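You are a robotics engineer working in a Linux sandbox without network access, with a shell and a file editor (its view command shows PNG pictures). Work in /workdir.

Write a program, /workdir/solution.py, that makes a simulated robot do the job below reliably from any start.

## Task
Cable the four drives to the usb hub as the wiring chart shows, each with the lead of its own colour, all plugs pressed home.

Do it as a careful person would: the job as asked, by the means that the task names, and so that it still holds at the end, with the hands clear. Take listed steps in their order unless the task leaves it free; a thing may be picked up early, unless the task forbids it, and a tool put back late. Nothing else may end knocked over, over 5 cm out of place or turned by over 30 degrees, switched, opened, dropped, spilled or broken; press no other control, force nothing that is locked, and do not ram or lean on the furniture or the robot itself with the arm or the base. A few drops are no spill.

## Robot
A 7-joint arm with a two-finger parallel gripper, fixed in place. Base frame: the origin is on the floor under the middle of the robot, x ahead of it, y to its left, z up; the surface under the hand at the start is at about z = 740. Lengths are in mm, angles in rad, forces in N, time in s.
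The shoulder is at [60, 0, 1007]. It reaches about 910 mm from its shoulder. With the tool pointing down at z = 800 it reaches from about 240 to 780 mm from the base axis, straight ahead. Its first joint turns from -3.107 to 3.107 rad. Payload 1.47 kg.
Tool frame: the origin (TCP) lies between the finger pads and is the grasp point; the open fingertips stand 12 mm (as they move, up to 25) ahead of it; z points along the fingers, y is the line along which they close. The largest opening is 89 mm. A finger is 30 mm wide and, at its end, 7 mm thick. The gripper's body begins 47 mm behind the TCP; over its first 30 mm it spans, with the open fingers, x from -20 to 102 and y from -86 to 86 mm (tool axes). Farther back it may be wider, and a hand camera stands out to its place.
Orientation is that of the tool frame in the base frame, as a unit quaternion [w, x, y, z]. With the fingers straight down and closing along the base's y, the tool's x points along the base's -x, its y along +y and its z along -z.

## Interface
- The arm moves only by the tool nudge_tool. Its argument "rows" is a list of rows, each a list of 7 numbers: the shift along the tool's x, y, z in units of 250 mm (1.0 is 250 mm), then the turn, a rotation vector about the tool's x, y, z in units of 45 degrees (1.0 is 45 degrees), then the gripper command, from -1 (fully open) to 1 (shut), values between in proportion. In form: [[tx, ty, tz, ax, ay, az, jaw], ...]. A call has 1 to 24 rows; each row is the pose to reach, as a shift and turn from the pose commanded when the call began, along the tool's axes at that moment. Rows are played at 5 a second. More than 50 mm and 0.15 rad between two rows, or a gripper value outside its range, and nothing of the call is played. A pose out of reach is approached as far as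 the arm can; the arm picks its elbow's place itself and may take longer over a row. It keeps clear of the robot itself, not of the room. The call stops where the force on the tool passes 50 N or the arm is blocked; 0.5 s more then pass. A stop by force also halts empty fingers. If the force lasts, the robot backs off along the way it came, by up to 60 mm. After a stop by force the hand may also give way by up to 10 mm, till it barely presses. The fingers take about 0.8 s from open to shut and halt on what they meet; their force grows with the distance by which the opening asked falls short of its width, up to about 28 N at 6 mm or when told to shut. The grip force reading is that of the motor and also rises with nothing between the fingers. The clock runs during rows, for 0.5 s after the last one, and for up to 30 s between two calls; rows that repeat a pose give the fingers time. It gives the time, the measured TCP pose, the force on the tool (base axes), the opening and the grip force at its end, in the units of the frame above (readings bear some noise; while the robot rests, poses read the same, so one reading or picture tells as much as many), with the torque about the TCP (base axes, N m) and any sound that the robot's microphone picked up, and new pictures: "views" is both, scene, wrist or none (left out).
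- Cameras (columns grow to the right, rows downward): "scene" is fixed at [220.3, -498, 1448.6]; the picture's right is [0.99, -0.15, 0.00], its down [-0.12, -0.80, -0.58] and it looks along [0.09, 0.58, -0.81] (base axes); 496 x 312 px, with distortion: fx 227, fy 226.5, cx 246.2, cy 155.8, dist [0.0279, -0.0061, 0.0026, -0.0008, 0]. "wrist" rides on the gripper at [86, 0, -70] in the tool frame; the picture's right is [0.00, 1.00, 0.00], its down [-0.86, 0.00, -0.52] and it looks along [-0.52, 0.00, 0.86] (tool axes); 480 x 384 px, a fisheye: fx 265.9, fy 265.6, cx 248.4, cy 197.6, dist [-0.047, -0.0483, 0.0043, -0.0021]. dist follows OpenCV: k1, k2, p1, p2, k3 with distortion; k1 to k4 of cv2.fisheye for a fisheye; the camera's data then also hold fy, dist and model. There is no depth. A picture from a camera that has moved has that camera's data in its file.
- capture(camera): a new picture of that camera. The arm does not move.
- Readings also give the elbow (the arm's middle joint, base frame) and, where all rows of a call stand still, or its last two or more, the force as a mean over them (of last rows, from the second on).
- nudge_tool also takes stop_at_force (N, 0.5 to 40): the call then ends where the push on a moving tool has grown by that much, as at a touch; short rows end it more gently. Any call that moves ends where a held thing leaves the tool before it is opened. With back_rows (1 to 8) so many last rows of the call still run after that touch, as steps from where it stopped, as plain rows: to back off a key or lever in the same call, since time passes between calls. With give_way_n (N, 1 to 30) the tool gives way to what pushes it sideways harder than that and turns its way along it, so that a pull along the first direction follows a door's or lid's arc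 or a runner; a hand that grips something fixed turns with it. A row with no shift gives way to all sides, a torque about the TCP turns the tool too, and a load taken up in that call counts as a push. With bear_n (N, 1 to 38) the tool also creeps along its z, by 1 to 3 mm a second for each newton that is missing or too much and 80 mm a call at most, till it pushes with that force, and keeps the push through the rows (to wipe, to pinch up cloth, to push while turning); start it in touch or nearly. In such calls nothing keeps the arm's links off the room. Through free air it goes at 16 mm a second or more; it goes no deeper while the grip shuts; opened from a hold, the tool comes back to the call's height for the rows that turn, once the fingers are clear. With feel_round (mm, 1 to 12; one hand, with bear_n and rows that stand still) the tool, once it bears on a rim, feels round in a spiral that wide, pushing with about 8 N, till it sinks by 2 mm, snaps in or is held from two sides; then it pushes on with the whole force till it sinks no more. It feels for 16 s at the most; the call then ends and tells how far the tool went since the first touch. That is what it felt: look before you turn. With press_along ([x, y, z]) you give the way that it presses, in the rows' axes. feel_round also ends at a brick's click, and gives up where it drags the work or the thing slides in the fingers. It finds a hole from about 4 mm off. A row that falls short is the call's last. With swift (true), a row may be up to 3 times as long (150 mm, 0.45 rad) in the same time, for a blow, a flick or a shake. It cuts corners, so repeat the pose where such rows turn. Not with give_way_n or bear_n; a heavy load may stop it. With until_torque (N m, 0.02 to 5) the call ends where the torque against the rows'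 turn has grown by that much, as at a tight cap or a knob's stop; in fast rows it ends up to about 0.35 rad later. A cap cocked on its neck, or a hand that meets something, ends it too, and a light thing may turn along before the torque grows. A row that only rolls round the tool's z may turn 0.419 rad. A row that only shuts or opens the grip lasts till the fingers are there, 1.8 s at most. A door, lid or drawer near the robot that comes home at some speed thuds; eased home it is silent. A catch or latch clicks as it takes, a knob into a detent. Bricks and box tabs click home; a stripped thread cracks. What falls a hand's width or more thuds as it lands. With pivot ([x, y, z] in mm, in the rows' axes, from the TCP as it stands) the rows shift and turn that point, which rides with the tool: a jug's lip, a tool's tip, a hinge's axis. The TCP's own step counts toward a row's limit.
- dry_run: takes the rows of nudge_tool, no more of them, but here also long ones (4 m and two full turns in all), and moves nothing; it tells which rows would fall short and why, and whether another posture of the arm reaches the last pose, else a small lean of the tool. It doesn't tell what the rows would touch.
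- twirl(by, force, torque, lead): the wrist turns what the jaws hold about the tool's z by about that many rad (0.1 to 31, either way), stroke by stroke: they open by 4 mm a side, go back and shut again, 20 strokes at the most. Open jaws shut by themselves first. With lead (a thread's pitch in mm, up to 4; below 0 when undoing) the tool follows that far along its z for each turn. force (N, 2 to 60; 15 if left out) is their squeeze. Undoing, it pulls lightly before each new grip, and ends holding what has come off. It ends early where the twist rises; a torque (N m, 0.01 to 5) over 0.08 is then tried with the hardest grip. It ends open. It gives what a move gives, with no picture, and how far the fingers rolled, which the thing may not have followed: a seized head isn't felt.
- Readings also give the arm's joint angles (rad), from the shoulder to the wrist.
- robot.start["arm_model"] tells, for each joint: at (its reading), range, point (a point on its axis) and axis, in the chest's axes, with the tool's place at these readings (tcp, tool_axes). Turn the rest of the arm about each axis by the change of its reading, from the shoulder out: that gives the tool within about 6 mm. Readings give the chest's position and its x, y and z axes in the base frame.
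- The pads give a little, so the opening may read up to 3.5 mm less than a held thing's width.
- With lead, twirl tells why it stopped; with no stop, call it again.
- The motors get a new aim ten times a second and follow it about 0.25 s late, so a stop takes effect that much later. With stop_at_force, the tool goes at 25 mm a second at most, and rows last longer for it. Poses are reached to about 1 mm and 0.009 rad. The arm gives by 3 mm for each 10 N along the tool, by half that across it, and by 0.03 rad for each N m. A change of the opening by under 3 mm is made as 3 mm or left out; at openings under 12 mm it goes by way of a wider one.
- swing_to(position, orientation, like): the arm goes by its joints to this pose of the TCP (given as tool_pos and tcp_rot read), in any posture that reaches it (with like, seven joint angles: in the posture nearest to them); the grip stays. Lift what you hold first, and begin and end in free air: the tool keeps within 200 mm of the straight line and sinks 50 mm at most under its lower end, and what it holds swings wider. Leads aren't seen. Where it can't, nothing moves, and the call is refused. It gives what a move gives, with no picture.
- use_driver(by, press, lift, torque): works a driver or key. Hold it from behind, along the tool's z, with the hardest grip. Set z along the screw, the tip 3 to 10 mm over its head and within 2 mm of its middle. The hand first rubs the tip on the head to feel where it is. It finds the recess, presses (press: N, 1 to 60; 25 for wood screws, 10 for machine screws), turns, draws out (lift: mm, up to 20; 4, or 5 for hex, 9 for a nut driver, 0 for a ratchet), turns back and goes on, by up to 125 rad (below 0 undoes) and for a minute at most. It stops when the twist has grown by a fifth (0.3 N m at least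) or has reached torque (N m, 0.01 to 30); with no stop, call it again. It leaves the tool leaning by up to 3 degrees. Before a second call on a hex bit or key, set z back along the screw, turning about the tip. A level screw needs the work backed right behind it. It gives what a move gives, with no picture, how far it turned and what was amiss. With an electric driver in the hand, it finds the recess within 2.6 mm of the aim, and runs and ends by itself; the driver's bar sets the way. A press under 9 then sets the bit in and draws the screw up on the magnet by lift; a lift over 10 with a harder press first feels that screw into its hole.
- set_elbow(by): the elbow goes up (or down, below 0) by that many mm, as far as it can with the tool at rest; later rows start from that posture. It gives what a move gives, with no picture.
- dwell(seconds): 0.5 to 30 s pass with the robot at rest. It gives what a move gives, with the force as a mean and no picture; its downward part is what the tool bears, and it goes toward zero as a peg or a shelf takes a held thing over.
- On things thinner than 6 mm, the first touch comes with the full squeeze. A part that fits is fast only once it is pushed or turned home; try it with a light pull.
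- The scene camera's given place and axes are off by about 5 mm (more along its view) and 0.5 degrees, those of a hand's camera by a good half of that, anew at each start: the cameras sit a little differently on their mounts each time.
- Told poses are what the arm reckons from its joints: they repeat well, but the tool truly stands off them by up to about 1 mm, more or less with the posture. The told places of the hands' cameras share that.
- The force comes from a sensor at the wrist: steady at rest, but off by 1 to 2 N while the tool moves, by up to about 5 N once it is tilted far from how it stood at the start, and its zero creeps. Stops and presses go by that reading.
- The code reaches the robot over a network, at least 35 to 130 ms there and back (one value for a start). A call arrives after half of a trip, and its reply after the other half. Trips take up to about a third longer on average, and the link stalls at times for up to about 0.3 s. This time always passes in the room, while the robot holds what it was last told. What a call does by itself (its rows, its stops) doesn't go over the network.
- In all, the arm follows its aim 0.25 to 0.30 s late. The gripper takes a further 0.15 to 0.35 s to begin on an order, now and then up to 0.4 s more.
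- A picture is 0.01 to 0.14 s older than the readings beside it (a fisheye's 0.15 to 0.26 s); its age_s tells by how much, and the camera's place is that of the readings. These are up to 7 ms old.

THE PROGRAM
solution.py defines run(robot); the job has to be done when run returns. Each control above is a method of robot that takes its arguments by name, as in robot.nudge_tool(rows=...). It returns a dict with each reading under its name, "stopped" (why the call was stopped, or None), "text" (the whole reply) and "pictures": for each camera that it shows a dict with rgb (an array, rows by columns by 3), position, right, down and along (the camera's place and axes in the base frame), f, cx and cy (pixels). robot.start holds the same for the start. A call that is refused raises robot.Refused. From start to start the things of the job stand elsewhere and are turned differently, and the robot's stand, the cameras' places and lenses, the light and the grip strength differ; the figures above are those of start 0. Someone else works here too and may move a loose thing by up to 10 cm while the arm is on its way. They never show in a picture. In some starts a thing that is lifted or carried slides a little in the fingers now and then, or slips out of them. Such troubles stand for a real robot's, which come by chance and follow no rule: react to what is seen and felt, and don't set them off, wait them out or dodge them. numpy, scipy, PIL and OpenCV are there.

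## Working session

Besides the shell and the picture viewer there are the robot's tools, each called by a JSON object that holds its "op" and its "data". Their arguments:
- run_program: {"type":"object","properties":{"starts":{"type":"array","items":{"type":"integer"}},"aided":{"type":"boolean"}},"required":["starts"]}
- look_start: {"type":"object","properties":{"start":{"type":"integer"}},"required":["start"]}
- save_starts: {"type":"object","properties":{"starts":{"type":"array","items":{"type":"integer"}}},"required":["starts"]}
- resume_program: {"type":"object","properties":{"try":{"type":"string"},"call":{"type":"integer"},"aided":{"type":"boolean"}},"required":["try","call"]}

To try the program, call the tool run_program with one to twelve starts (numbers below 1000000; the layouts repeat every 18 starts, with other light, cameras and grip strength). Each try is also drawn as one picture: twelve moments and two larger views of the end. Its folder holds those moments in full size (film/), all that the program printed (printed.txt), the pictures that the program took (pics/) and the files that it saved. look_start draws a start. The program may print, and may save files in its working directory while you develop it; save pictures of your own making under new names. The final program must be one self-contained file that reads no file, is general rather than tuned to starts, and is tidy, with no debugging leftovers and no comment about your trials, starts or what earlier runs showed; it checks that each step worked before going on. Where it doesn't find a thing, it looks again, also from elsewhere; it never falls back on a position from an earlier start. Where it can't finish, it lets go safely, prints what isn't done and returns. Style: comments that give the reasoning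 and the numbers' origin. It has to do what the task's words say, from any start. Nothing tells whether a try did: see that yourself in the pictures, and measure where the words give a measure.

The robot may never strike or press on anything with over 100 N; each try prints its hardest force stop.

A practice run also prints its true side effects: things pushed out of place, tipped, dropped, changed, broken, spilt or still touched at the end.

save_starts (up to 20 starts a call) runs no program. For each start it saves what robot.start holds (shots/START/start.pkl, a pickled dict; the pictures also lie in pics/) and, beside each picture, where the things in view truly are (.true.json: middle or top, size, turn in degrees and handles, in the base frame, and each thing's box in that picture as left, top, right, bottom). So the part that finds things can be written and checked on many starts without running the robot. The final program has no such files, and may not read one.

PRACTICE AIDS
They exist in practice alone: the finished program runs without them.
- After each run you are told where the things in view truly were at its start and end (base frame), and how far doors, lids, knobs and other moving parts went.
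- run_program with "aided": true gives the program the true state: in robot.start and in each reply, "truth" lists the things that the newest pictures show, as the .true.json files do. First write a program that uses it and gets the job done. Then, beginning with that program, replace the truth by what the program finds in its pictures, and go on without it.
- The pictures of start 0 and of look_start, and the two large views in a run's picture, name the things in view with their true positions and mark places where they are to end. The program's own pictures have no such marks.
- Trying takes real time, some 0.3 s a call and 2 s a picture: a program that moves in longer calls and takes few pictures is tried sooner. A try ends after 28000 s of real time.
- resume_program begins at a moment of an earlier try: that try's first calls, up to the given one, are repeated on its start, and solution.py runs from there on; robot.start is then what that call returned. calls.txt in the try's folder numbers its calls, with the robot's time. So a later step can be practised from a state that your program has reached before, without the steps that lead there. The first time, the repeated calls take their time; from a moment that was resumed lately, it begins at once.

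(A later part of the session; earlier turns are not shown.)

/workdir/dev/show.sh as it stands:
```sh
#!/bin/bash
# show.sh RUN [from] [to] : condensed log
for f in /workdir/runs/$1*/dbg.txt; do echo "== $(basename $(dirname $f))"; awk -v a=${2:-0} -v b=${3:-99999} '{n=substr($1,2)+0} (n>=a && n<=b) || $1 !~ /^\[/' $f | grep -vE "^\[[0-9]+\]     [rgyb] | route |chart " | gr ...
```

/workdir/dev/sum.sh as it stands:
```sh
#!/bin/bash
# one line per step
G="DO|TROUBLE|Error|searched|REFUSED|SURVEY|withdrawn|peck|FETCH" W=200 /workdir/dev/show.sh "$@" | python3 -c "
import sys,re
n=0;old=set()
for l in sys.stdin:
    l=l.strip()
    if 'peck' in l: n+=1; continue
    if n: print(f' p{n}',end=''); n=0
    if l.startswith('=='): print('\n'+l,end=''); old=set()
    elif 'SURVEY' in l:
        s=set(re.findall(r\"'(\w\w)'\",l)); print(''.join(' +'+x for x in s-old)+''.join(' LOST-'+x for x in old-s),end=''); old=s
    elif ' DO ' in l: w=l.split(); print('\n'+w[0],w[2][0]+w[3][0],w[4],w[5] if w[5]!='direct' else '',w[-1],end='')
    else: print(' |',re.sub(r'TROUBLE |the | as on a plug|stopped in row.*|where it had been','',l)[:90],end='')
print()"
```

View /workdir/v/m.png

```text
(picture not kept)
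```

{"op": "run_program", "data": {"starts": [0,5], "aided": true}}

```text
start 0: the program ran to its end; ended at 1513 s after 1010 calls; force stops 0; side effects: none; picture: runs/026_start0/film.png
truly, at the start (base frame, mm): red usb lead middle [381.0, -289.0, 743.0]; red usb plug middle [270.0, -180.0, 744.0], turned -130.0 degrees; red usb plug middle [509.0, -378.0, 744.0], turned -130.0 degrees; yellow usb lead middle [614.0, -19.0, 743.0]; yellow usb plug middle [524.0, 108.0, 744.0], turned -149.0 degrees; yellow usb plug middle [682.0, -159.0, 744.0], turned -149.0 degrees; green usb lead middle [555.0, -93.0, 743.0]; green usb plug middle [447.0, 18.0, 744.0], turned -141.0 degrees; green usb plug middle [644.0, -221.0, 744.0], turned -141.0 degrees; blue usb lead middle [322.0, -333.0, 743.0]; blue usb plug middle [206.0, -229.0, 744.0], turned -127.0 degrees; blue usb plug middle [453.0, -416.0, 744.0], turned -127.0 degrees; usb hub middle [405.0, -122.0, 764.0], turned -135.0 degrees; drive bank middle [480.0, -233.0, 785.0], turned -139.0 degrees
truly, at the end (base frame, mm): red usb lead middle [440.0, -161.0, 832.0]; red usb plug middle [506.0, -168.0, 843.0], turned 133.0 degrees; red usb plug middle [387.0, -134.0, 801.0], turned -45.0 degrees; yellow usb lead middle [497.0, -144.0, 850.0]; yellow usb plug middle [447.0, -75.0, 801.0], turned 137.0 degrees; yellow usb plug middle [474.0, -195.0, 843.0], turned 131.0 degrees; green usb lead middle [382.0, -191.0, 901.0]; green usb plug middle [443.0, -223.0, 843.0], turned -47.0 degrees; green usb plug middle [358.0, -163.0, 801.0], turned -45.0 degrees; blue usb lead middle [454.0, -187.0, 867.0]; blue usb plug middle [412.0, -251.0, 843.0], turned -49.0 degrees; blue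 usb plug middle [418.0, -105.0, 801.0], turned -43.0 degrees; drive bank middle [480.0, -233.0, 785.0], turned -139.0 degrees; usb hub middle [405.0, -122.0, 764.0], turned -135.0 degrees; wiring chart middle [688.0, -421.0, 873.0], turned -130.0 degrees; power pack middle [297.0, -438.0, 753.0], turned -41.0 degrees
truly, parts that move: brown card box left front ear turns from 90 (shut) to 0 (open) degrees: -0 at the start, -0 to -0 on the way, -0 at the end; brown card box left side turns from 90 (shut) to 0 (open) degrees: 0 at the start, 0 to 0 on the way, 0 at the end; brown card box left back ear turns from 90 (shut) to 0 (open) degrees: 0 at the start, 0 to 0 on the way, 0 at the end; door lever turns from 0 (shut) to 40 (open) degrees: -0 at the start, -0 to -0 on the way, -0 at the end; brown card box left lid wing turns from 90 (shut) to 0 (open) degrees: 0 at the start, 0 to 0 on the way, 0 at the end; brown card box wall top turns from 90 (shut) to 0 (open) degrees: -0 at the start, -0 to -0 on the way, -0 at the end; brown card box inner wall turns from 90 (shut) to 0 (open) degrees: 0 at the start, 0 to 0 on the way, 0 at the end; brown card box front wall turns from 90 (shut) to 0 (open) degrees: -0 at the start, -0 to -0 on the way, -0 at the end
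Trying again: a pose was not reached.
Trying again: the red plug was not where it had been seen.
A view was left out: a pose is out of reach.
Trying again: the fingers are 3 mm apart, not 6 mm as on a plug.
A view was left out: a pose is out of reach.
Trying again: the fingers are 3 mm apart, not 6 mm as on a plug.
A view was left out: a pose is out of reach.
Trying again: the fingers are 3 mm apart, not 6 mm as on a plug.
Trying again: the green plug was not where it had been seen.
Trying again: the fingers are 16 mm apart, not 9 mm as on a plug.
A view was left out: a pose is out of reach.
All eight plugs are home.
real 1948 cpu 217

start 5: the program ran to its end; ended at 2107 s after 1309 calls; force stops 0; side effects: none; picture: runs/026_start5/film.png
truly, at the start (base frame, mm): red usb lead middle [400.0, 281.0, 743.0]; red usb plug middle [279.0, 182.0, 744.0], turned -46.0 degrees; red usb plug middle [503.0, 397.0, 744.0], turned -46.0 degrees; yellow usb lead middle [158.0, 519.0, 743.0]; yellow usb plug middle [61.0, 397.0, 744.0], turned -43.0 degrees; yellow usb plug middle [272.0, 624.0, 744.0], turned -43.0 degrees; green usb lead middle [217.0, 469.0, 743.0]; green usb plug middle [123.0, 345.0, 744.0], turned -42.0 degrees; green usb plug middle [329.0, 577.0, 744.0], turned -42.0 degrees; blue usb lead middle [491.0, 257.0, 743.0]; blue usb plug middle [352.0, 186.0, 744.0], turned -58.0 degrees; blue usb plug middle [616.0, 349.0, 744.0], turned -58.0 degrees; usb hub middle [265.0, 341.0, 764.0], turned -49.0 degrees; drive bank middle [369.0, 439.0, 785.0], turned -44.0 degrees
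truly, at the end (base frame, mm): red usb lead middle [300.0, 389.0, 871.0]; red usb plug middle [302.0, 460.0, 843.0], turned -134.0 degrees; red usb plug middle [275.0, 322.0, 801.0], turned 40.0 degrees; yellow usb lead middle [273.0, 449.0, 856.0]; yellow usb plug middle [221.0, 387.0, 801.0], turned -138.0 degrees; yellow usb plug middle [332.0, 431.0, 843.0], turned -136.0 degrees; green usb lead middle [338.0, 356.0, 856.0]; green usb plug middle [303.0, 291.0, 801.0], turned -137.0 degrees; green usb plug middle [362.0, 402.0, 843.0], turned 46.0 degrees; blue usb lead middle [335.0, 372.0, 887.0]; blue usb plug middle [392.0, 373.0, 843.0], turned 46.0 degrees; blue usb plug middle [249.0, 355.0, 802.0], turned 41.0 degrees; drive bank middle [369.0, 439.0, 785.0], turned -44.0 degrees; usb hub middle [265.0, 341.0, 764.0], turned -49.0 degrees; wiring chart middle [572.0, 599.0, 873.0], turned -45.0 degrees; power pack middle [580.0, 226.0, 753.0], turned 49.0 degrees
truly, parts that move: brown card box left front ear turns from 90 (shut) to 0 (open) degrees: -0 at the start, -0 to -0 on the way, -0 at the end; brown card box left back ear turns from 90 (shut) to 0 (open) degrees: 0 at the start, 0 to 0 on the way, 0 at the end; brown card box left side turns from 90 (shut) to 0 (open) degrees: 0 at the start, 0 to 0 on the way, 0 at the end; brown card box left lid wing turns from 90 (shut) to 0 (open) degrees: 0 at the start, 0 to 0 on the way, 0 at the end; brown card box wall top turns from 90 (shut) to 0 (open) degrees: -0 at the start, -0 to -0 on the way, -0 at the end; brown card box front wall turns from 90 (shut) to 0 (open) degrees: -0 at the start, -0 to -0 on the way, -0 at the end; brown card box inner wall turns from 90 (shut) to 0 (open) degrees: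 0 at the start, 0 to 0 on the way, 0 at the end
Trying again: the yellow plug did not go home.
Trying again: the red plug did not go home.
All eight plugs are home.
real 3107 cpu 220
```

```bash
cd /workdir; dev/sum.sh 026 | cut -c1-200
```

```text
== 026_start0
[65] yb N58/4a0  1 p1 +yb
[143] yh N38/20a0  -1 p1 +yh
[193] bh N58/4a0  -1 p1 +bh
[270] bb N52/4a0  1 p1 +bb
[323] rS B0/4a0  0
[363] rh N58/4a0  -1 | [408] a pose was not reached
[432] rh N58/8a0  -1 p1 +rh
[502] rS B15/4b0  0 | [507] red plug was not  seen
[536] rb B40/7a3  1 p1 +rb
[598] gS B0/4b0  0
[642] gh N58/4a0  -1 p1 +gh | [714] inspect a pose is out of reach
[717] gb N38/20a1  -1 | [737] fingers are 3 mm apart, not 6 mm | [760] inspect a pose is out of reach
[762] gb N45/21a1  -1 | [781] fingers are 3 mm apart, not 6 mm | [802] inspect a pose is out of reach
[805] gb N38/20a0  1 | [827] fingers are 3 mm apart, not 6 mm
[861] gS B-20/4b0  0 | [865] green plug was not  seen
[897] gb B40/7a3  1 | [917] fingers are 16 mm apart, not 9 mm | [940] searched hub [0.1 0.4 0. ] 11 | [943] inspect a pose is out of reach
[943] gb N45/21a0  1 p1 +gb
== 026_start5
[65] bh N58/4a0  -1 p1 +bh
[142] bb N22/15a0  1 p1 +bb
[197] yb N45/4a0  1 p1 +yb
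[283] yh N0/4b0  -1 p8 | [427] yellow plug did not go home
[462] yh N60/24a3  -1 p1 +yh
[515] rS B-20/4a0  0
[568] rh N58/4a0  -1 p1 +rh
[645] rb N45/21a2  1 p8 | [776] red plug did not go home
[807] rS B0/7a3  0
[860] rS B15/7a3  0
[914] rS B0/7a3  0
[966] rF - fetch 0 | [966] FETCH red 1.7 [199.8 27. 25.5] [236. -1. 102.]
[1005] rF - fetch 0 | [1005] FETCH red 2.6 [187.7 -34.7 26.4] [236. -1. 102.]
[1044] rb N60/24a2  1 p1 +rb
[1097] gS B0/4a0  0
[1141] gh N58/4a0  -1 p1 +gh
[1242] gb B50/7a3  1 p1 | [1280] withdrawn: held down [0.2 -0.4 -2.7] [22.5 124.1 218.3] | [1283] withdrawn: held down [0. 0.3 -2.1] [25.2 91.8 196.1] +gb
```

```bash
cd /workdir; for s in 0 5; do echo == $s; awk '/ DO /{c=substr($3,1,1); print; next} /carry|inspected|PULL|gripped/{print} $2==c && /h-?[0-9]+ /{print}' runs/026_start$s/dbg.txt | sed -E 's/ +/ /g; s/\[ /[/g; s/\.0//g; s/\.([] ])/\1/g' | cut -c1-125 | head -75; done
```

```text
== 0
[65] DO yellow bank N58/4a0 direct 2.9 way 1
[87] gripped 5.9 true[-0.1 0.5 0.3] tilt90 yaw-1
[93] carry [-200 -21 471] [([-196, -57, 174], 3)]
[96] carry [-152 62 420] [([-209, 1, 135], 6)]
[98] carry [-142 73 318] [([-206, 36, 40], 1)]
[100] carry [-87 86 239] [([-221, 74, 22], 10)]
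[104] carry [21 104 163] []
[135] y [-206 77 11] h-167 err[-0.5 -0.6 0.2] tdip27 dip24 roll0
[143] inspected 2 (0.82, 'err[-0.6 -0.4 0.2] tdip27 dip26 roll-0')
[143] DO yellow hub N38/20a0 direct -9.2 way -1
[160] gripped 5.9 true[0.1 0.8 -0.4] tilt63 yaw1
[193] DO blue hub N58/4a0 direct 3.3 way -1
[212] gripped 5.9 true[-0.1 0.3 0.6] tilt90 yaw3
[219] carry [199 -14 480] [([208, -72, 192], 6)]
[223] carry [139 -0 420] [([174, -20, 127], 4)]
[225] carry [124 -0 318] [([186, -7, 36], 3)]
[227] carry [68 -0 239] []
[231] carry [-44 -1 121] [([171, 11, 21], 15)]
[261] b [221 9 7] h7 err[0.5 -0.5 -0.4] tdip14 dip13 roll-0
[270] inspected 2 (0.77, 'err[0.3 0.3 -0.1] tdip14 dip14 roll3')
[270] DO blue bank N52/4a0 direct -7.6 way 1
[286] gripped 5.9 true[-0.7 -0.7 0.1] tilt75 yaw-1
[323] DO red Stage B0/4a0 direct 7.3 way 0
[339] gripped 16.1 true[3.8 0.4 0.3] tilt90 yaw-1
[363] r [130 -60 4] h-114 err[0.3 0.3 0.9] tdip0 dip-0 roll0 | [221 224 4] h80 err[-0.9 -0.2 0.9] tdip0 dip-0 roll0
[363] DO red hub N58/4a0 direct 3.5 way -1
[384] gripped 5.9 true[0.8 0.5 0.6] tilt90 yaw0
[393] carry [166 0 317] [([244, 5, 38], 5)]
[395] carry [180 -0 421] [([228, 2, 127], 4)]
[398] carry [201 -14 480] [([206, -57, 186], 5)]
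[406] carry [215 193 51] [([196, -55, 10], 77)]
[432] r [222 226 8] h90 err[-1.2 0.3 0.3] tdip18 dip16 roll-0 | [194 -66 7] h-101 err[0.2 -0.4 0.4] tdip10 dip12 roll0
[432] DO red hub N58/8a0 direct 4.9 way -1
[448] gripped 5.9 true[0.4 0.3 -0.5] tilt72 yaw-1
[454] carry [200 -18 477] [([196, -85, 194], 8)]
[456] carry [184 0 417] [([209, -29, 131], 18)]
[458] carry [171 -0 316] [([235, 28, 40], 14)]
[460] carry [114 1 239] [([217, -24, 17], 43)]
[464] carry [2 0 125] []
[494] r [209 1 4] h-79 err[1.3 0.4 -2.1] tdip0 dip-0 roll0
[502] inspected 2 (0.73, 'err[1.1 -0.2 -0.2] tdip0 dip1 roll14')
[502] DO red Stage B15/4b0 direct -0.5 way 0
[529] r [197 -0 8] h-63 err[-0.3 0.7 0.5] tdip0 dip-2 roll88
[536] inspected 2 (0.78, 'err[1.6 0.1 0.7] tdip0 dip-1 roll89')
[536] DO red bank B40/7a3 direct -1.9 way 1
[558] gripped 9.2 true[-0.7 -0 -0.1] tilt89 yaw18
[598] DO green Stage B0/4b0 direct 9.1 way 0
[617] gripped 16.1 true[0.6 0.3 0.5] tilt90 yaw0
[642] g [-220 201 4] h85 err[-0.3 0.4 0.9] tdip0 dip-0 roll0 | [-126 -72 4] h-66 err[0.2 -0.1 0.9] tdip0 dip-0 roll0
[642] DO green hub N58/4a0 direct 5.4 way -1
[660] gripped 5.9 true[-0.4 0 0.4] tilt90 yaw-1
[666] carry [-199 -22 472] [([-132, -145, 209], 23)]
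[671] carry [199 -14 480] [([93, -89, 213], 29)]
[675] carry [221 1 420] [([205, -5, 128], 16)]
[677] carry [207 1 317] [([317, -3, 44], 12)]
[679] carry [151 2 239] [([225, -14, 16], 47)]
[683] carry [42 1 122] [([220, -13, 20], 27)]
[714] g [221 -13 20] h174 err[-1.2 -0.1 0.9] tdip58 dip59 roll-0
[717] inspected 1 (0.77, 'err[-1.5 -0.5 0.8] tdip58 dip60 roll-4')
[717] DO green bank N38/20a1 direct -8.4 way -1
[737] gripped 2.9 true[1.3 8.1 1.3] tilt34 yaw-23
[760] g [224 -15 20] h174 err[-0.6 0.1 0.9] tdip55 dip56 roll0
[762] inspected 1 (0.78, 'err[-0.9 -0.1 0.3] tdip55 dip56 roll-4')
[762] DO green bank N45/21a1 direct -6.9 way -1
[781] gripped 2.9 true[1.9 8.7 2.5] tilt46 yaw-45
[802] g [227 -26 15] h147 err[0.2 -0.2 1.2] tdip39 dip39 roll0
[805] inspected 1 (0.8, 'err[-0.2 -0.4 0.3] tdip39 dip38 roll-0')
[805] DO green bank N38/20a0 direct -3.9 way 1
[827] gripped 2.9 true[2 1.7 -7.9] tilt66 yaw4
[851] g [238 -57 10] h86 err[-0.4 0.7 0.8] tdip20 dip22 roll-0
[861] inspected 2 (0.63, 'err[1 0.6 2.4] tdip20 dip16 roll-29')
[861] DO green Stage B-20/4b0 direct 8.5 way 0
[887] g [279 -40 9] h-70 err[-1.9 0 0.1] tdip5 dip-2 roll88
[897] inspected 2 (0.82, 'err[0.3 0.5 0 ] tdip5 dip5 roll84')
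[897] DO green bank B40/7a3 direct 1.8 way 1
== 5
[65] DO blue hub N58/4a0 direct 2.1 way -1
[87] gripped 5.9 true[-0 -0.2 0.8] tilt90 yaw0
[93] carry [201 -22 472] [([186, -67, 176], 1)]
[96] carry [138 1 420] [([234, 34, 139], 15)]
[98] carry [124 0 317] [([136, -47, 41], 15)]
[100] carry [68 1 239] [([210, 32, 21], 1)]
[104] carry [-43 2 121] [([205, 27, 7], 72)]
[134] b [220 29 9] h14 err[-0.1 -0.2 1.3] tdip18 dip17 roll0
[142] inspected 2 (0.82, 'err[-0 -0.6 0.6] tdip18 dip17 roll0')
[142] DO blue bank N22/15a0 direct -8.9 way 1
[158] gripped 5.9 true[-0.2 0.5 -0.7] tilt72 yaw1
[197] DO yellow bank N45/4a0 direct 3.1 way 1
[213] gripped 5.9 true[-0.6 0.4 0.3] tilt90 yaw2
[219] carry [-200 -19 475] [([-208, -15, 176], 14)]
[222] carry [-159 77 426] [([-163, -1, 154], 16)]
[224] carry [-155 77 317] [([-265, 113, 49], 19)]
[226] carry [-101 92 238] [([-189, 17, 20], 26)]
[230] carry [6 115 161] [([-168, 31, 16], 46)]
[275] y [-175 36 12] h-105 err[2.5 -0.4 -1 ] tdip28 dip28 roll-0
[283] inspected 2 (0.76, 'err[1.4 0.6 0.5] tdip28 dip26 roll48')
[283] DO yellow hub N0/4b0 direct -6.4 way -1
[302] gripped 5.9 true[0.9 0.5 -0.2] tilt62 yaw5
[453] y [-185 36 19] h-100 err[-0.5 0.3 -0.5] tdip42 dip41 roll49
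[462] inspected 2 (0.81, 'err[-0.6 0.6 -0.3] tdip42 dip43 roll47')
[462] DO yellow hub N60/24a3 direct -5.6 way -1
[480] gripped 5.9 true[0.6 -0.4 -1 ] tilt48 yaw-8
[515] DO red Stage B-20/4a0 direct 7.1 way 0
[536] gripped 15.9 true[6.9 0.2 0.4] tilt90 yaw0
[568] r [201 207 4] h81 err[-0.2 -0 1.1] tdip0 dip-0 roll0 | [126 -85 4] h-107 err[0.2 0.5 1.1] tdip0 dip-0 roll0
[568] DO red hub N58/4a0 direct 2.5 way -1
[588] gripped 5.9 true[-0.1 -0.2 0.6] tilt90 yaw-1
[594] carry [200 -22 472] [([174, -85, 179], 4)]
[597] carry [179 -0 421] [([239, -15, 129], 1)]
[599] carry [166 -1 317] [([209, -6, 33], 7)]
[601] carry [110 -0 239] [([202, -31, 19], 29)]
[605] carry [-1 1 121] [([191, -30, 21], 0)]
[637] r [192 -30 22] h178 err[-0.7 -0.1 -0.8] tdip87 dip87 roll0
[645] inspected 2 (0.77, 'err[-0.6 0.2 -0.4] tdip87 dip88 roll1')
[645] DO red bank N45/21a2 direct -9 way 1
[663] gripped 5.5 true[0.7 0.7 2.4] tilt2 yaw-16
[798] r [182 -18 9] h76 err[-1.7 0.1 -0.3] tdip0 dip3 roll87
[807] inspected 2 (0.82, 'err[0.1 0.2 -0.9] tdip0 dip-0 roll68')
[807] DO red Stage B0/7a3 direct 1.4 way 0
[825] gripped 9.2 true[4.5 0.1 -0.6] tilt89 yaw2
[850] r [206 33 9] h80 err[-1.3 1.3 0 ] tdip1 dip-2 roll88
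[860] inspected 2 (0.78, 'err[-0.3 0.8 0.2] tdip1 dip-0 roll86')
[860] DO red Stage B15/7a3 direct 1.8 way 0
[879] gripped 8.9 true[3.3 -0.5 -0.3] tilt90 yaw-1
[904] r [205 35 9] h81 err[-1 1.6 0.6] tdip0 dip-4 roll86
[914] inspected 2 (0.76, 'err[0.4 0.7 0.5] tdip0 dip-0 roll87')
[914] DO red Stage B0/7a3 direct 4.5 way 0
[930] gripped 9.2 true[4.8 -0.3 -0.4] tilt90 yaw-8
[955] r [199 36 9] h86 err[-0.7 1.3 -0.2] tdip1 dip-3 roll87
[966] inspected 2 (0.77, 'err[0.6 0.6 0.2] tdip1 dip0 roll88')
[966] DO red Fetch - fetch way 0
[995] r [199 -13 8] h60 err[-0.3 -0.2 -1.3] tdip4 dip16 roll-0
[1005] inspected 2 (0.85, 'err[-0 -0.2 -0.1] tdip4 dip3 roll54')
[1005] DO red Fetch - fetch way 0
[1036] r [214 10 22] h174 err[-0.6 1 0.5] tdip87 dip87 roll0
[1044] inspected 2 (0.78, 'err[-0.5 1.1 0.3] tdip87 dip87 roll-0')
[1044] DO red bank N60/24a2 direct -4.3 way 1
[1060] gripped 5.9 true[0.7 -0.1 2.7] tilt4 yaw-1
[1097] r [-51 162 94] h105 err[45.1 -21.8 -7.9] tdip88 dip-0 roll0
[1097] DO green Stage B0/4a0 direct 9.7 way 0
[1116] gripped 15.9 true[2.2 -0.3 0.5] tilt90 yaw0
[1141] g [-116 241 4] h74 err[-0.4 -0.5 1.1] tdip0 dip-0 roll0 | [-241 -42 4] h-120 err[0.3 0.1 1.1] tdip0 dip-0 roll0
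[1141] DO green hub N58/4a0 direct 6.1 way -1
[1162] gripped 5.9 true[-0.5 0.1 0.4] tilt90 yaw2
[1172] carry [-200 -22 472] [([-181, -58, 174], 5)]
[1177] carry [200 -22 472] [([246, -54, 176], 11)]
[1180] carry [222 -0 420] [([266, -3, 127], 2)]
[1182] carry [209 -1 317] []
[1184] carry [152 -2 238] [([282, 8, 20], 22)]
[1189] carry [40 -2 121] []
[1235] g [281 25 8] h-25 err[-0.9 -0.5 -0.4] tdip4 dip-0 roll90
```

```bash
cd /workdir && awk '$1>=385 && $1<=394' runs/026_start0/trace.txt | cut -c1-200; dev/show.sh 026_start0 717 737 | head -12;  dev/show.sh 026_start0 805 827 | head -12; G="peck|sink|true|touch|close" dev/show.sh 026_start5 645 725 | cut -c1-70 | head -40; G="peck|true|touch|close" dev/show.sh 026_start5 283 360 | cut -c1-70 | head -20
```

```text
385 nudge t=568.2 p=[371.1, -399.6, 794.9] F=[-1.5, -0.6, 1.6] T=[0.24, 0.0, 0.21] gap=5.9 q=[-0.8, 0.6, -0.1, 2.6, 0.1, -1.1, 0.1]  
386 swing t=569.9 p=[349.7, -374.2, 880.7] F=[-1.1, -0.6, 1.6] T=[0.23, 0.01, 0.14] gap=5.9 q=[-0.7, 0.1, -0.1, 2.8, 0.1, -0.7, 0.0]  
387 swing t=571.5 p=[328.3, -349.7, 966.5] F=[-0.7, -0.5, 1.5] T=[0.2, 0.05, 0.09] gap=5.9 q=[-0.8, -0.4, -0.1, 2.9, 0.1, -0.2, -0.1]  
388 swing t=572.8 p=[303.0, -326.6, 1038.4] F=[-0.8, -0.9, 1.4] T=[0.22, 0.02, 0.14] gap=5.9 q=[-0.8, -0.7, -0.1, 2.8, 0.1, 0.2, -0.1]  
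389 nudge t=573.7 p=[302.2, -326.7, 1040.4] F=[-1.2, -0.8, 1.5] T=[0.22, -0.02, 0.16] gap=5.9 q=[-0.9, -0.7, -0.1, 2.8, 0.1, 0.3, -0.1]  
390 nudge t=575.3 p=[301.1, -325.1, 1047.7] F=[-1.0, -0.4, 1.2] T=[0.15, -0.01, 0.11] gap=5.9 q=[-1.0, -0.8, 0.0, 2.8, 0.3, 0.3, -0.3]  
391 swing t=577.0 p=[291.4, -278.7, 1052.7] F=[-0.5, -0.2, 0.8] T=[0.06, -0.02, 0.03] gap=5.9 q=[-0.9, -0.7, -0.1, 2.5, 0.3, 0.9, -1.0]  
392 swing t=578.6 p=[281.3, -232.8, 1057.5] F=[-0.3, 0.2, -0.7] T=[0.0, -0.07, -0.02] gap=5.9 q=[-0.9, -0.5, -0.1, 2.3, 0.3, 1.4, -1.8]  
394 swing t=580.0 p=[271.2, -242.0, 1161.6] F=[-0.8, 0.2, -0.8] T=[0.04, -0.11, -0.04] gap=5.9 q=[-1.1, -0.4, -0.2, 2.0, 0.6, 1.8, -2.0]  
== 026_start0
[717] inspected 1 (0.77, 'err[-1.5 -0.5 0.8] tdip58 dip60 roll-4')
[717] DO green bank N38/20a1 direct -8.4 way -1
[721] close 0.86 err[-1.5 -2.1 0.6] tdip58 dip60 roll-4
[723] close 0.82 err[-1.4 -4.8 0.4] tdip58 dip60 roll-4
[725] close 0.87 err[-1.3 -6.4 0.3] tdip58 dip60 roll-4
[730] close 0.83 err[-1.3 -6.1 2.6] tdip54 dip59 roll0
[734] close 0.79 err[-1.1 -8.8 1.1] tdip59 dip59 roll0
[737] gripped 2.9 true[1.3 8.1 1.3] tilt34 yaw-23
[737] TROUBLE the fingers are 3 mm apart, not 6 mm as on a plug 
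== 026_start0
[805] inspected 1 (0.8, 'err[-0.2 -0.4 0.3] tdip39 dip38 roll-0')
[805] DO green bank N38/20a0 direct -3.9 way 1
[809] close 0.94 err[0.7 -0.3 -1.5] tdip48 dip38 roll-0
[811] close 0.93 err[-0.1 0.7 0.4] tdip36 dip38 roll-0
[813] close 0.92 err[-1.4 0.9 5.7] tdip21 dip38 roll-0
[818] close 0.82 err[-1.8 4.4 9.6] tdip20 dip43 roll-1
[822] close 0.93 err[-1.4 -0.3 7.1] tdip21 dip43 roll-1
[827] gripped 2.9 true[2. 1.7 -7.9] tilt66 yaw4
[827] TROUBLE the fingers are 3 mm apart, not 6 mm as on a plug 
== 026_start5
[649] close 0.89 err[-0.7 0. -2. ] tdip87 dip88 roll1
[651] close 0.91 err[-0.7 0.2 -1.4] tdip87 dip88 roll1
[653] close 0.92 err[-0.7 0.8 -3.7] tdip87 dip88 roll1
[658] close 0.93 err[-0.7 0.8 -3.8] tdip87 dip88 roll1
[663] gripped 5.5 true[0.7 0.7 2.4] tilt2 yaw-16
[671] peck 0 0 4
[675] touch [0.3 0.2 -0.2] free [0.2 -0.3 0.7]
[677] 12 sink 0.1 [0.7 -2.3 12.8] 5.5 False
[678] 12 sink -0.1 [0.7 -2. 11.8] 5.5 False
[679] 12 sink 0.3 [-0.9 -1.1 11.9] 5.5 False
[680] 12 sink 0.5 [1.1 -1.7 10.9] 5.5 False
[682] 12 sink 0.8 [-0.7 -0.8 13.6] 5.5 False
[685] true[-6.4 0.5 2.7] tilt1 yaw-36
[685] peck -2.2 0 2
[688] touch [-0.4 -0. -0.9] free [0.3 -0.6 0.3]
[690] 12 sink 0.9 [0.6 -0.9 11.5] 5.5 False
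[692] 22 sink 1.1 [-0.1 -3.1 22.2] 5.5 False
[696] 12 sink 1.7 [0.2 -2.1 12.8] 5.5 False
[698] 22 sink 2.1 [-0.4 -3.5 22.9] 5.9 False
[700] 32 sink 3.7 [0.2 -5.7 32.1] 5.9 False
[701] 42 sink 3.8 [0.4 -9.3 39.5] 5.9 False
[704] true[-7.4 1.9 1.4] tilt2 yaw-7
[704] peck 2.2 0 2
[707] touch [0.4 0.4 -2.7] free [0.2 -0.7 0.2]
[709] 12 sink -0.2 [0.3 -1.3 11.6] 5.5 False
[710] 12 sink 0.0 [0.5 -2.4 13.7] 5.5 False
[711] 12 sink -0.1 [0.8 -0.4 11.5] 5.5 False
[714] true[-8.4 -0.3 4.8] tilt3 yaw-23
[714] peck 0 -2 2
[717] touch [-0.1 -0.2 -2.7] free [0.4 -0.3 0.3]
[719] 12 sink 0.0 [0.1 -3.8 12.9] 5.5 False
[720] 12 sink 0.0 [-0.1 -4.4 12.9] 5.5 False
[721] 12 sink 0.1 [-0. -3.7 14.8] 5.5 False
[724] true[-8.4 -1.6 2. ] tilt2 yaw-25
[724] peck 0 2 2
== 026_start5
[288] close 0.91 err[0. 0.1 0.1] tdip28 dip26 roll48
[290] close 0.87 err[-0.1 -0.1 0.3] tdip28 dip26 roll48
[292] close 0.84 err[-0.4 -0.3 0.3] tdip28 dip26 roll48
[297] close 0.81 err[-0.9 -0.4 0.1] tdip28 dip26 roll48
[302] gripped 5.9 true[0.9 0.5 -0.2] tilt62 yaw5
[310] peck 0 0 4
[313] touch [0. -0.2 0.1] free [-0.5 -0.4 0.6]
[325] true[-7.4 0.1 -0.7] tilt8 yaw8
[325] peck -2.2 0 2
[329] touch [-0.1 -0.2 -1.2] free [-0.7 -0.5 0.6]
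[343] true[-8.4 0.8 -1.4] tilt5 yaw10
[343] peck 2.2 0 2
[348] touch [0.3 0.3 -2.6] free [-0.3 -0.6 0.5]
[355] true[-8.4 1. 1.4] tilt6 yaw11
[355] peck 0 -2 2
[358] touch [-0. -0.1 -2.5] free [-0.5 -0.8 0.5]
```

```bash
cd /workdir && wc -l src/*.py && cat src/a_head.py
```

```text
   166 src/a_head.py
   221 src/b_view.py
   417 src/c_bench.py
   172 src/d_arm.py
   390 src/e_plan.py
   465 src/f_job.py
  1831 total
"""Cable four drives to a USB hub as the wiring chart shows."""
import collections
import dataclasses
import itertools

import cv2
import numpy as np
from scipy.optimize import least_squares
from scipy.sparse.csgraph import minimum_spanning_tree, shortest_path
from scipy.spatial import cKDTree, distance_matrix
from scipy.spatial.transform import Rotation
from scipy.special import erf

UP = np.array([0.0, 0.0, 1.0])
COLOURS = ("red", "yellow", "green", "blue")

# Sizes of the things (mm), measured in close pictures and by touch.
TABLE_Z = 740.0                             # as told; refined from the ports' height
HUB_SIZE = (176.0, 90.0, 48.0)
HUB_MIDDLE = 4.5                            # the hub's middle lies so far behind its ports
DRIVE_SIZE = (21.0, 112.0, 90.0)            # the height is that over the table
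RACK_SIZE = (176.0, 124.0, 40.0)
BANK_MIDDLE = 32.3                          # the drives' middle lies so far behind their ports
PORT_X = np.array([-63.0, -21.0, 21.0, 63.0])   # same pitch on the hub and on the bank
DIGIT_Y, DIGIT_HEIGHT = -26.0, 14.5         # the numbers printed before the hub's ports
# White print at each port (a number, a drive's label): how far behind it, and half its field's size.
PRINT = {"hub": (DIGIT_Y, 10, 10), "bank": (54.5, 8, 27)}
SHELL, BODY, NECK = 10.0, 24.0, 10.0        # a plug's three stiff parts, from its tip
PLUG_LENGTH = SHELL + BODY + NECK
PLUG_WIDTH, PLUG_THICK, NECK_WIDTH = 16.0, 9.0, 6.0
# A plug's axes start at its tip: x is the way it points, y its width, z its thickness.
PLUG_MIDDLE = np.array([-SHELL - BODY / 2, 0.0, 0.0])
PLUG_TAIL = np.array([-PLUG_LENGTH, 0.0, 0.0])
CABLE_RADIUS = 2.0
CABLE_REACH = 215.0                         # of its 290 mm, what is left between two tight bends
LANDING, LANDING_DIP = 210.0, 0.45          # a half-plugged lead sets its free plug down so far off, so tilted
HANG = 450.0                                # held so high, a lead hangs clear of the table and the hub
CABLE_TOP = 210.0                           # how high over the table a plugged lead can arch

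# The hand, in tool axes.
FINGER_TIP, FINGER_HALF = 24.8, 15.0        # fingertips at small openings; half a finger's width
FULL_GAP = 89.0
GRASP_PLAY = 12.0                           # the fingers come down so much wider than the plug
TIP_CLEARANCE = 0.7                         # and shut so far over the table
CABLE_GAP = 20.0                            # their opening for a cable, whose place is less sure
CAMERA_AT = np.array([86.0, 0.0, -70.0])
HOVER = 20.0                                # a plug is brought so far over its port, then let down by feel
FINE = 0.5                                  # mm between samples where a place has to be exact
GIVE = 0.7                                  # mm that the aim must go on for each N of push


class Trouble(Exception):
    """A step did not work; the text says what was seen or felt."""


# ---------------------------------------------------------------- geometry

def unit(v):
    v = np.asarray(v, float)
    return v / (np.linalg.norm(v, axis=-1, keepdims=True) + 1e-12)


def turn(rotation_vector):
    return Rotation.from_rotvec(rotation_vector).as_matrix()


def level(heading):
    return np.array([np.cos(heading), np.sin(heading), 0.0])


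def heading_of(v):
    return float(np.arctan2(v[1], v[0]))


def wrap(angle):
    return (angle + np.pi) % (2 * np.pi) - np.pi


def crossing(a, b, c, d):
    """Whether the lines a-b and c-d cross, seen from above."""
    return bool(np.cross(b - a, c - a)[2] * np.cross(b - a, d - a)[2] < 0 > np.cross(d - c, a - c)[2] * np.cross(d - c, b - c)[2])


def leaning(heading, lean):
    """Tool axes with the camera toward `heading`, the fingers `lean` degrees from down toward it."""
    ahead, a = level(heading), np.radians(lean)
    x, z = ahead * np.cos(a) + UP * np.sin(a), ahead * np.sin(a) - UP * np.cos(a)
    return np.column_stack([x, np.cross(z, x), z])


class Pose:
    """A place p and axes R (its columns x, y, z)."""

    def __init__(self, p, R):
        self.p, self.R = np.array(p, float), np.array(R, float)
        self.x, self.y, self.z = self.R.T

    @staticmethod
    def flat(p, heading):
        return Pose(p, np.column_stack([level(heading), level(heading + np.pi / 2), UP]))

    def at(self, local):
        return np.asarray(local, float) @ self.R.T + self.p

    def local(self, points):
        return (np.asarray(points, float) - self.p) @ self.R

    def shifted(self, by):
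        return Pose(self.p + by, self.R)

    def turned(self, rotation_vector, about):
        R = turn(rotation_vector)
        return Pose(about + R @ (self.p - about), R @ self.R)

    def inverse(self):
        return Pose(-self.R.T @ self.p, self.R.T)

    def __matmul__(self, other):
        return Pose(self.at(other.p), self.R @ other.R)


class Box:
    """The space from `low` to `high` in the axes of `pose`."""

    def __init__(self, low, high, pose=Pose(np.zeros(3), np.eye(3))):
        self.low, self.high, self.pose = np.array(low, float), np.array(high, float), pose

    def distance(self, points):
        """Signed: below zero inside."""
        local = self.pose.local(points)
        out = np.maximum(self.low - local, local - self.high)
        most = np.maximum(np.maximum(out[..., 0], out[..., 1]), out[..., 2])
        out = np.maximum(out, 0)
        return np.sqrt(np.einsum("...i,...i", out, out)) + np.minimum(most, 0)

    def corners(self):
        return self.pose.at(list(itertools.product(*zip(self.low, self.high))))

    def range_from(self, eye, rays, grown):
        """How far each ray goes till it meets the box, made larger by `grown` (inf: it misses)."""
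        start, way = self.pose.local(eye), (rays @ self.pose.R).T + 1e-12
        a, b = (self.low - grown - start)[:, None] / way, (self.high + grown - start)[:, None] / way
        enter, leave = np.minimum(a, b).max(axis=0), np.maximum(a, b).min(axis=0)
        return np.where((enter < leave) & (enter > 0), enter, np.inf)


PLUG_BODY = Box((-SHELL - BODY, -PLUG_WIDTH / 2, -PLUG_THICK / 2), (-SHELL, PLUG_WIDTH / 2, PLUG_THICK / 2))
PLUG_CORNERS = np.vstack([PLUG_BODY.corners(), Box((-SHELL, -6, -2.25), (0, 6, 2.25)).corners()])


def hand_balls(gap):
    """The hand as balls (x, y, z, radius) in tool axes; the first FINGER_BALLS are the fingers."""
    def pair(xs, y, zs, radius):
        return [(x, side * y, z, radius) for x in xs for z in zs for side in (-1, 1)]

    return np.array(pair((-11.5, -4, 4, 11.5), gap / 2 + 3.5, (21.3, 13), 3.5)
                    + pair((-9, 0, 9), gap / 2 + 6, (2, -9), 6.5)
                    + pair((-7, 7), gap / 2 + 12, (-21,), 11) + pair((-6, 6), gap / 2 + 26, (-38,), 12)   # knuckles
                    + pair((-12, 12), 46, (-55,), 8) + pair((0,), 14, (-67,), 21) + pair((0,), 40, (-67,), 21)
                    + pair((0,), 24, (-110,), 38) + [(0, 0, z, 43) for z in (-155, -200, -245)]          # wrist
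                    + pair((86,), 10, (-72,), 21) + [(65, 0, -110, 16), (-48, 0, -100, 15)])             # camera, connector


FINGER_BALLS = 28
```

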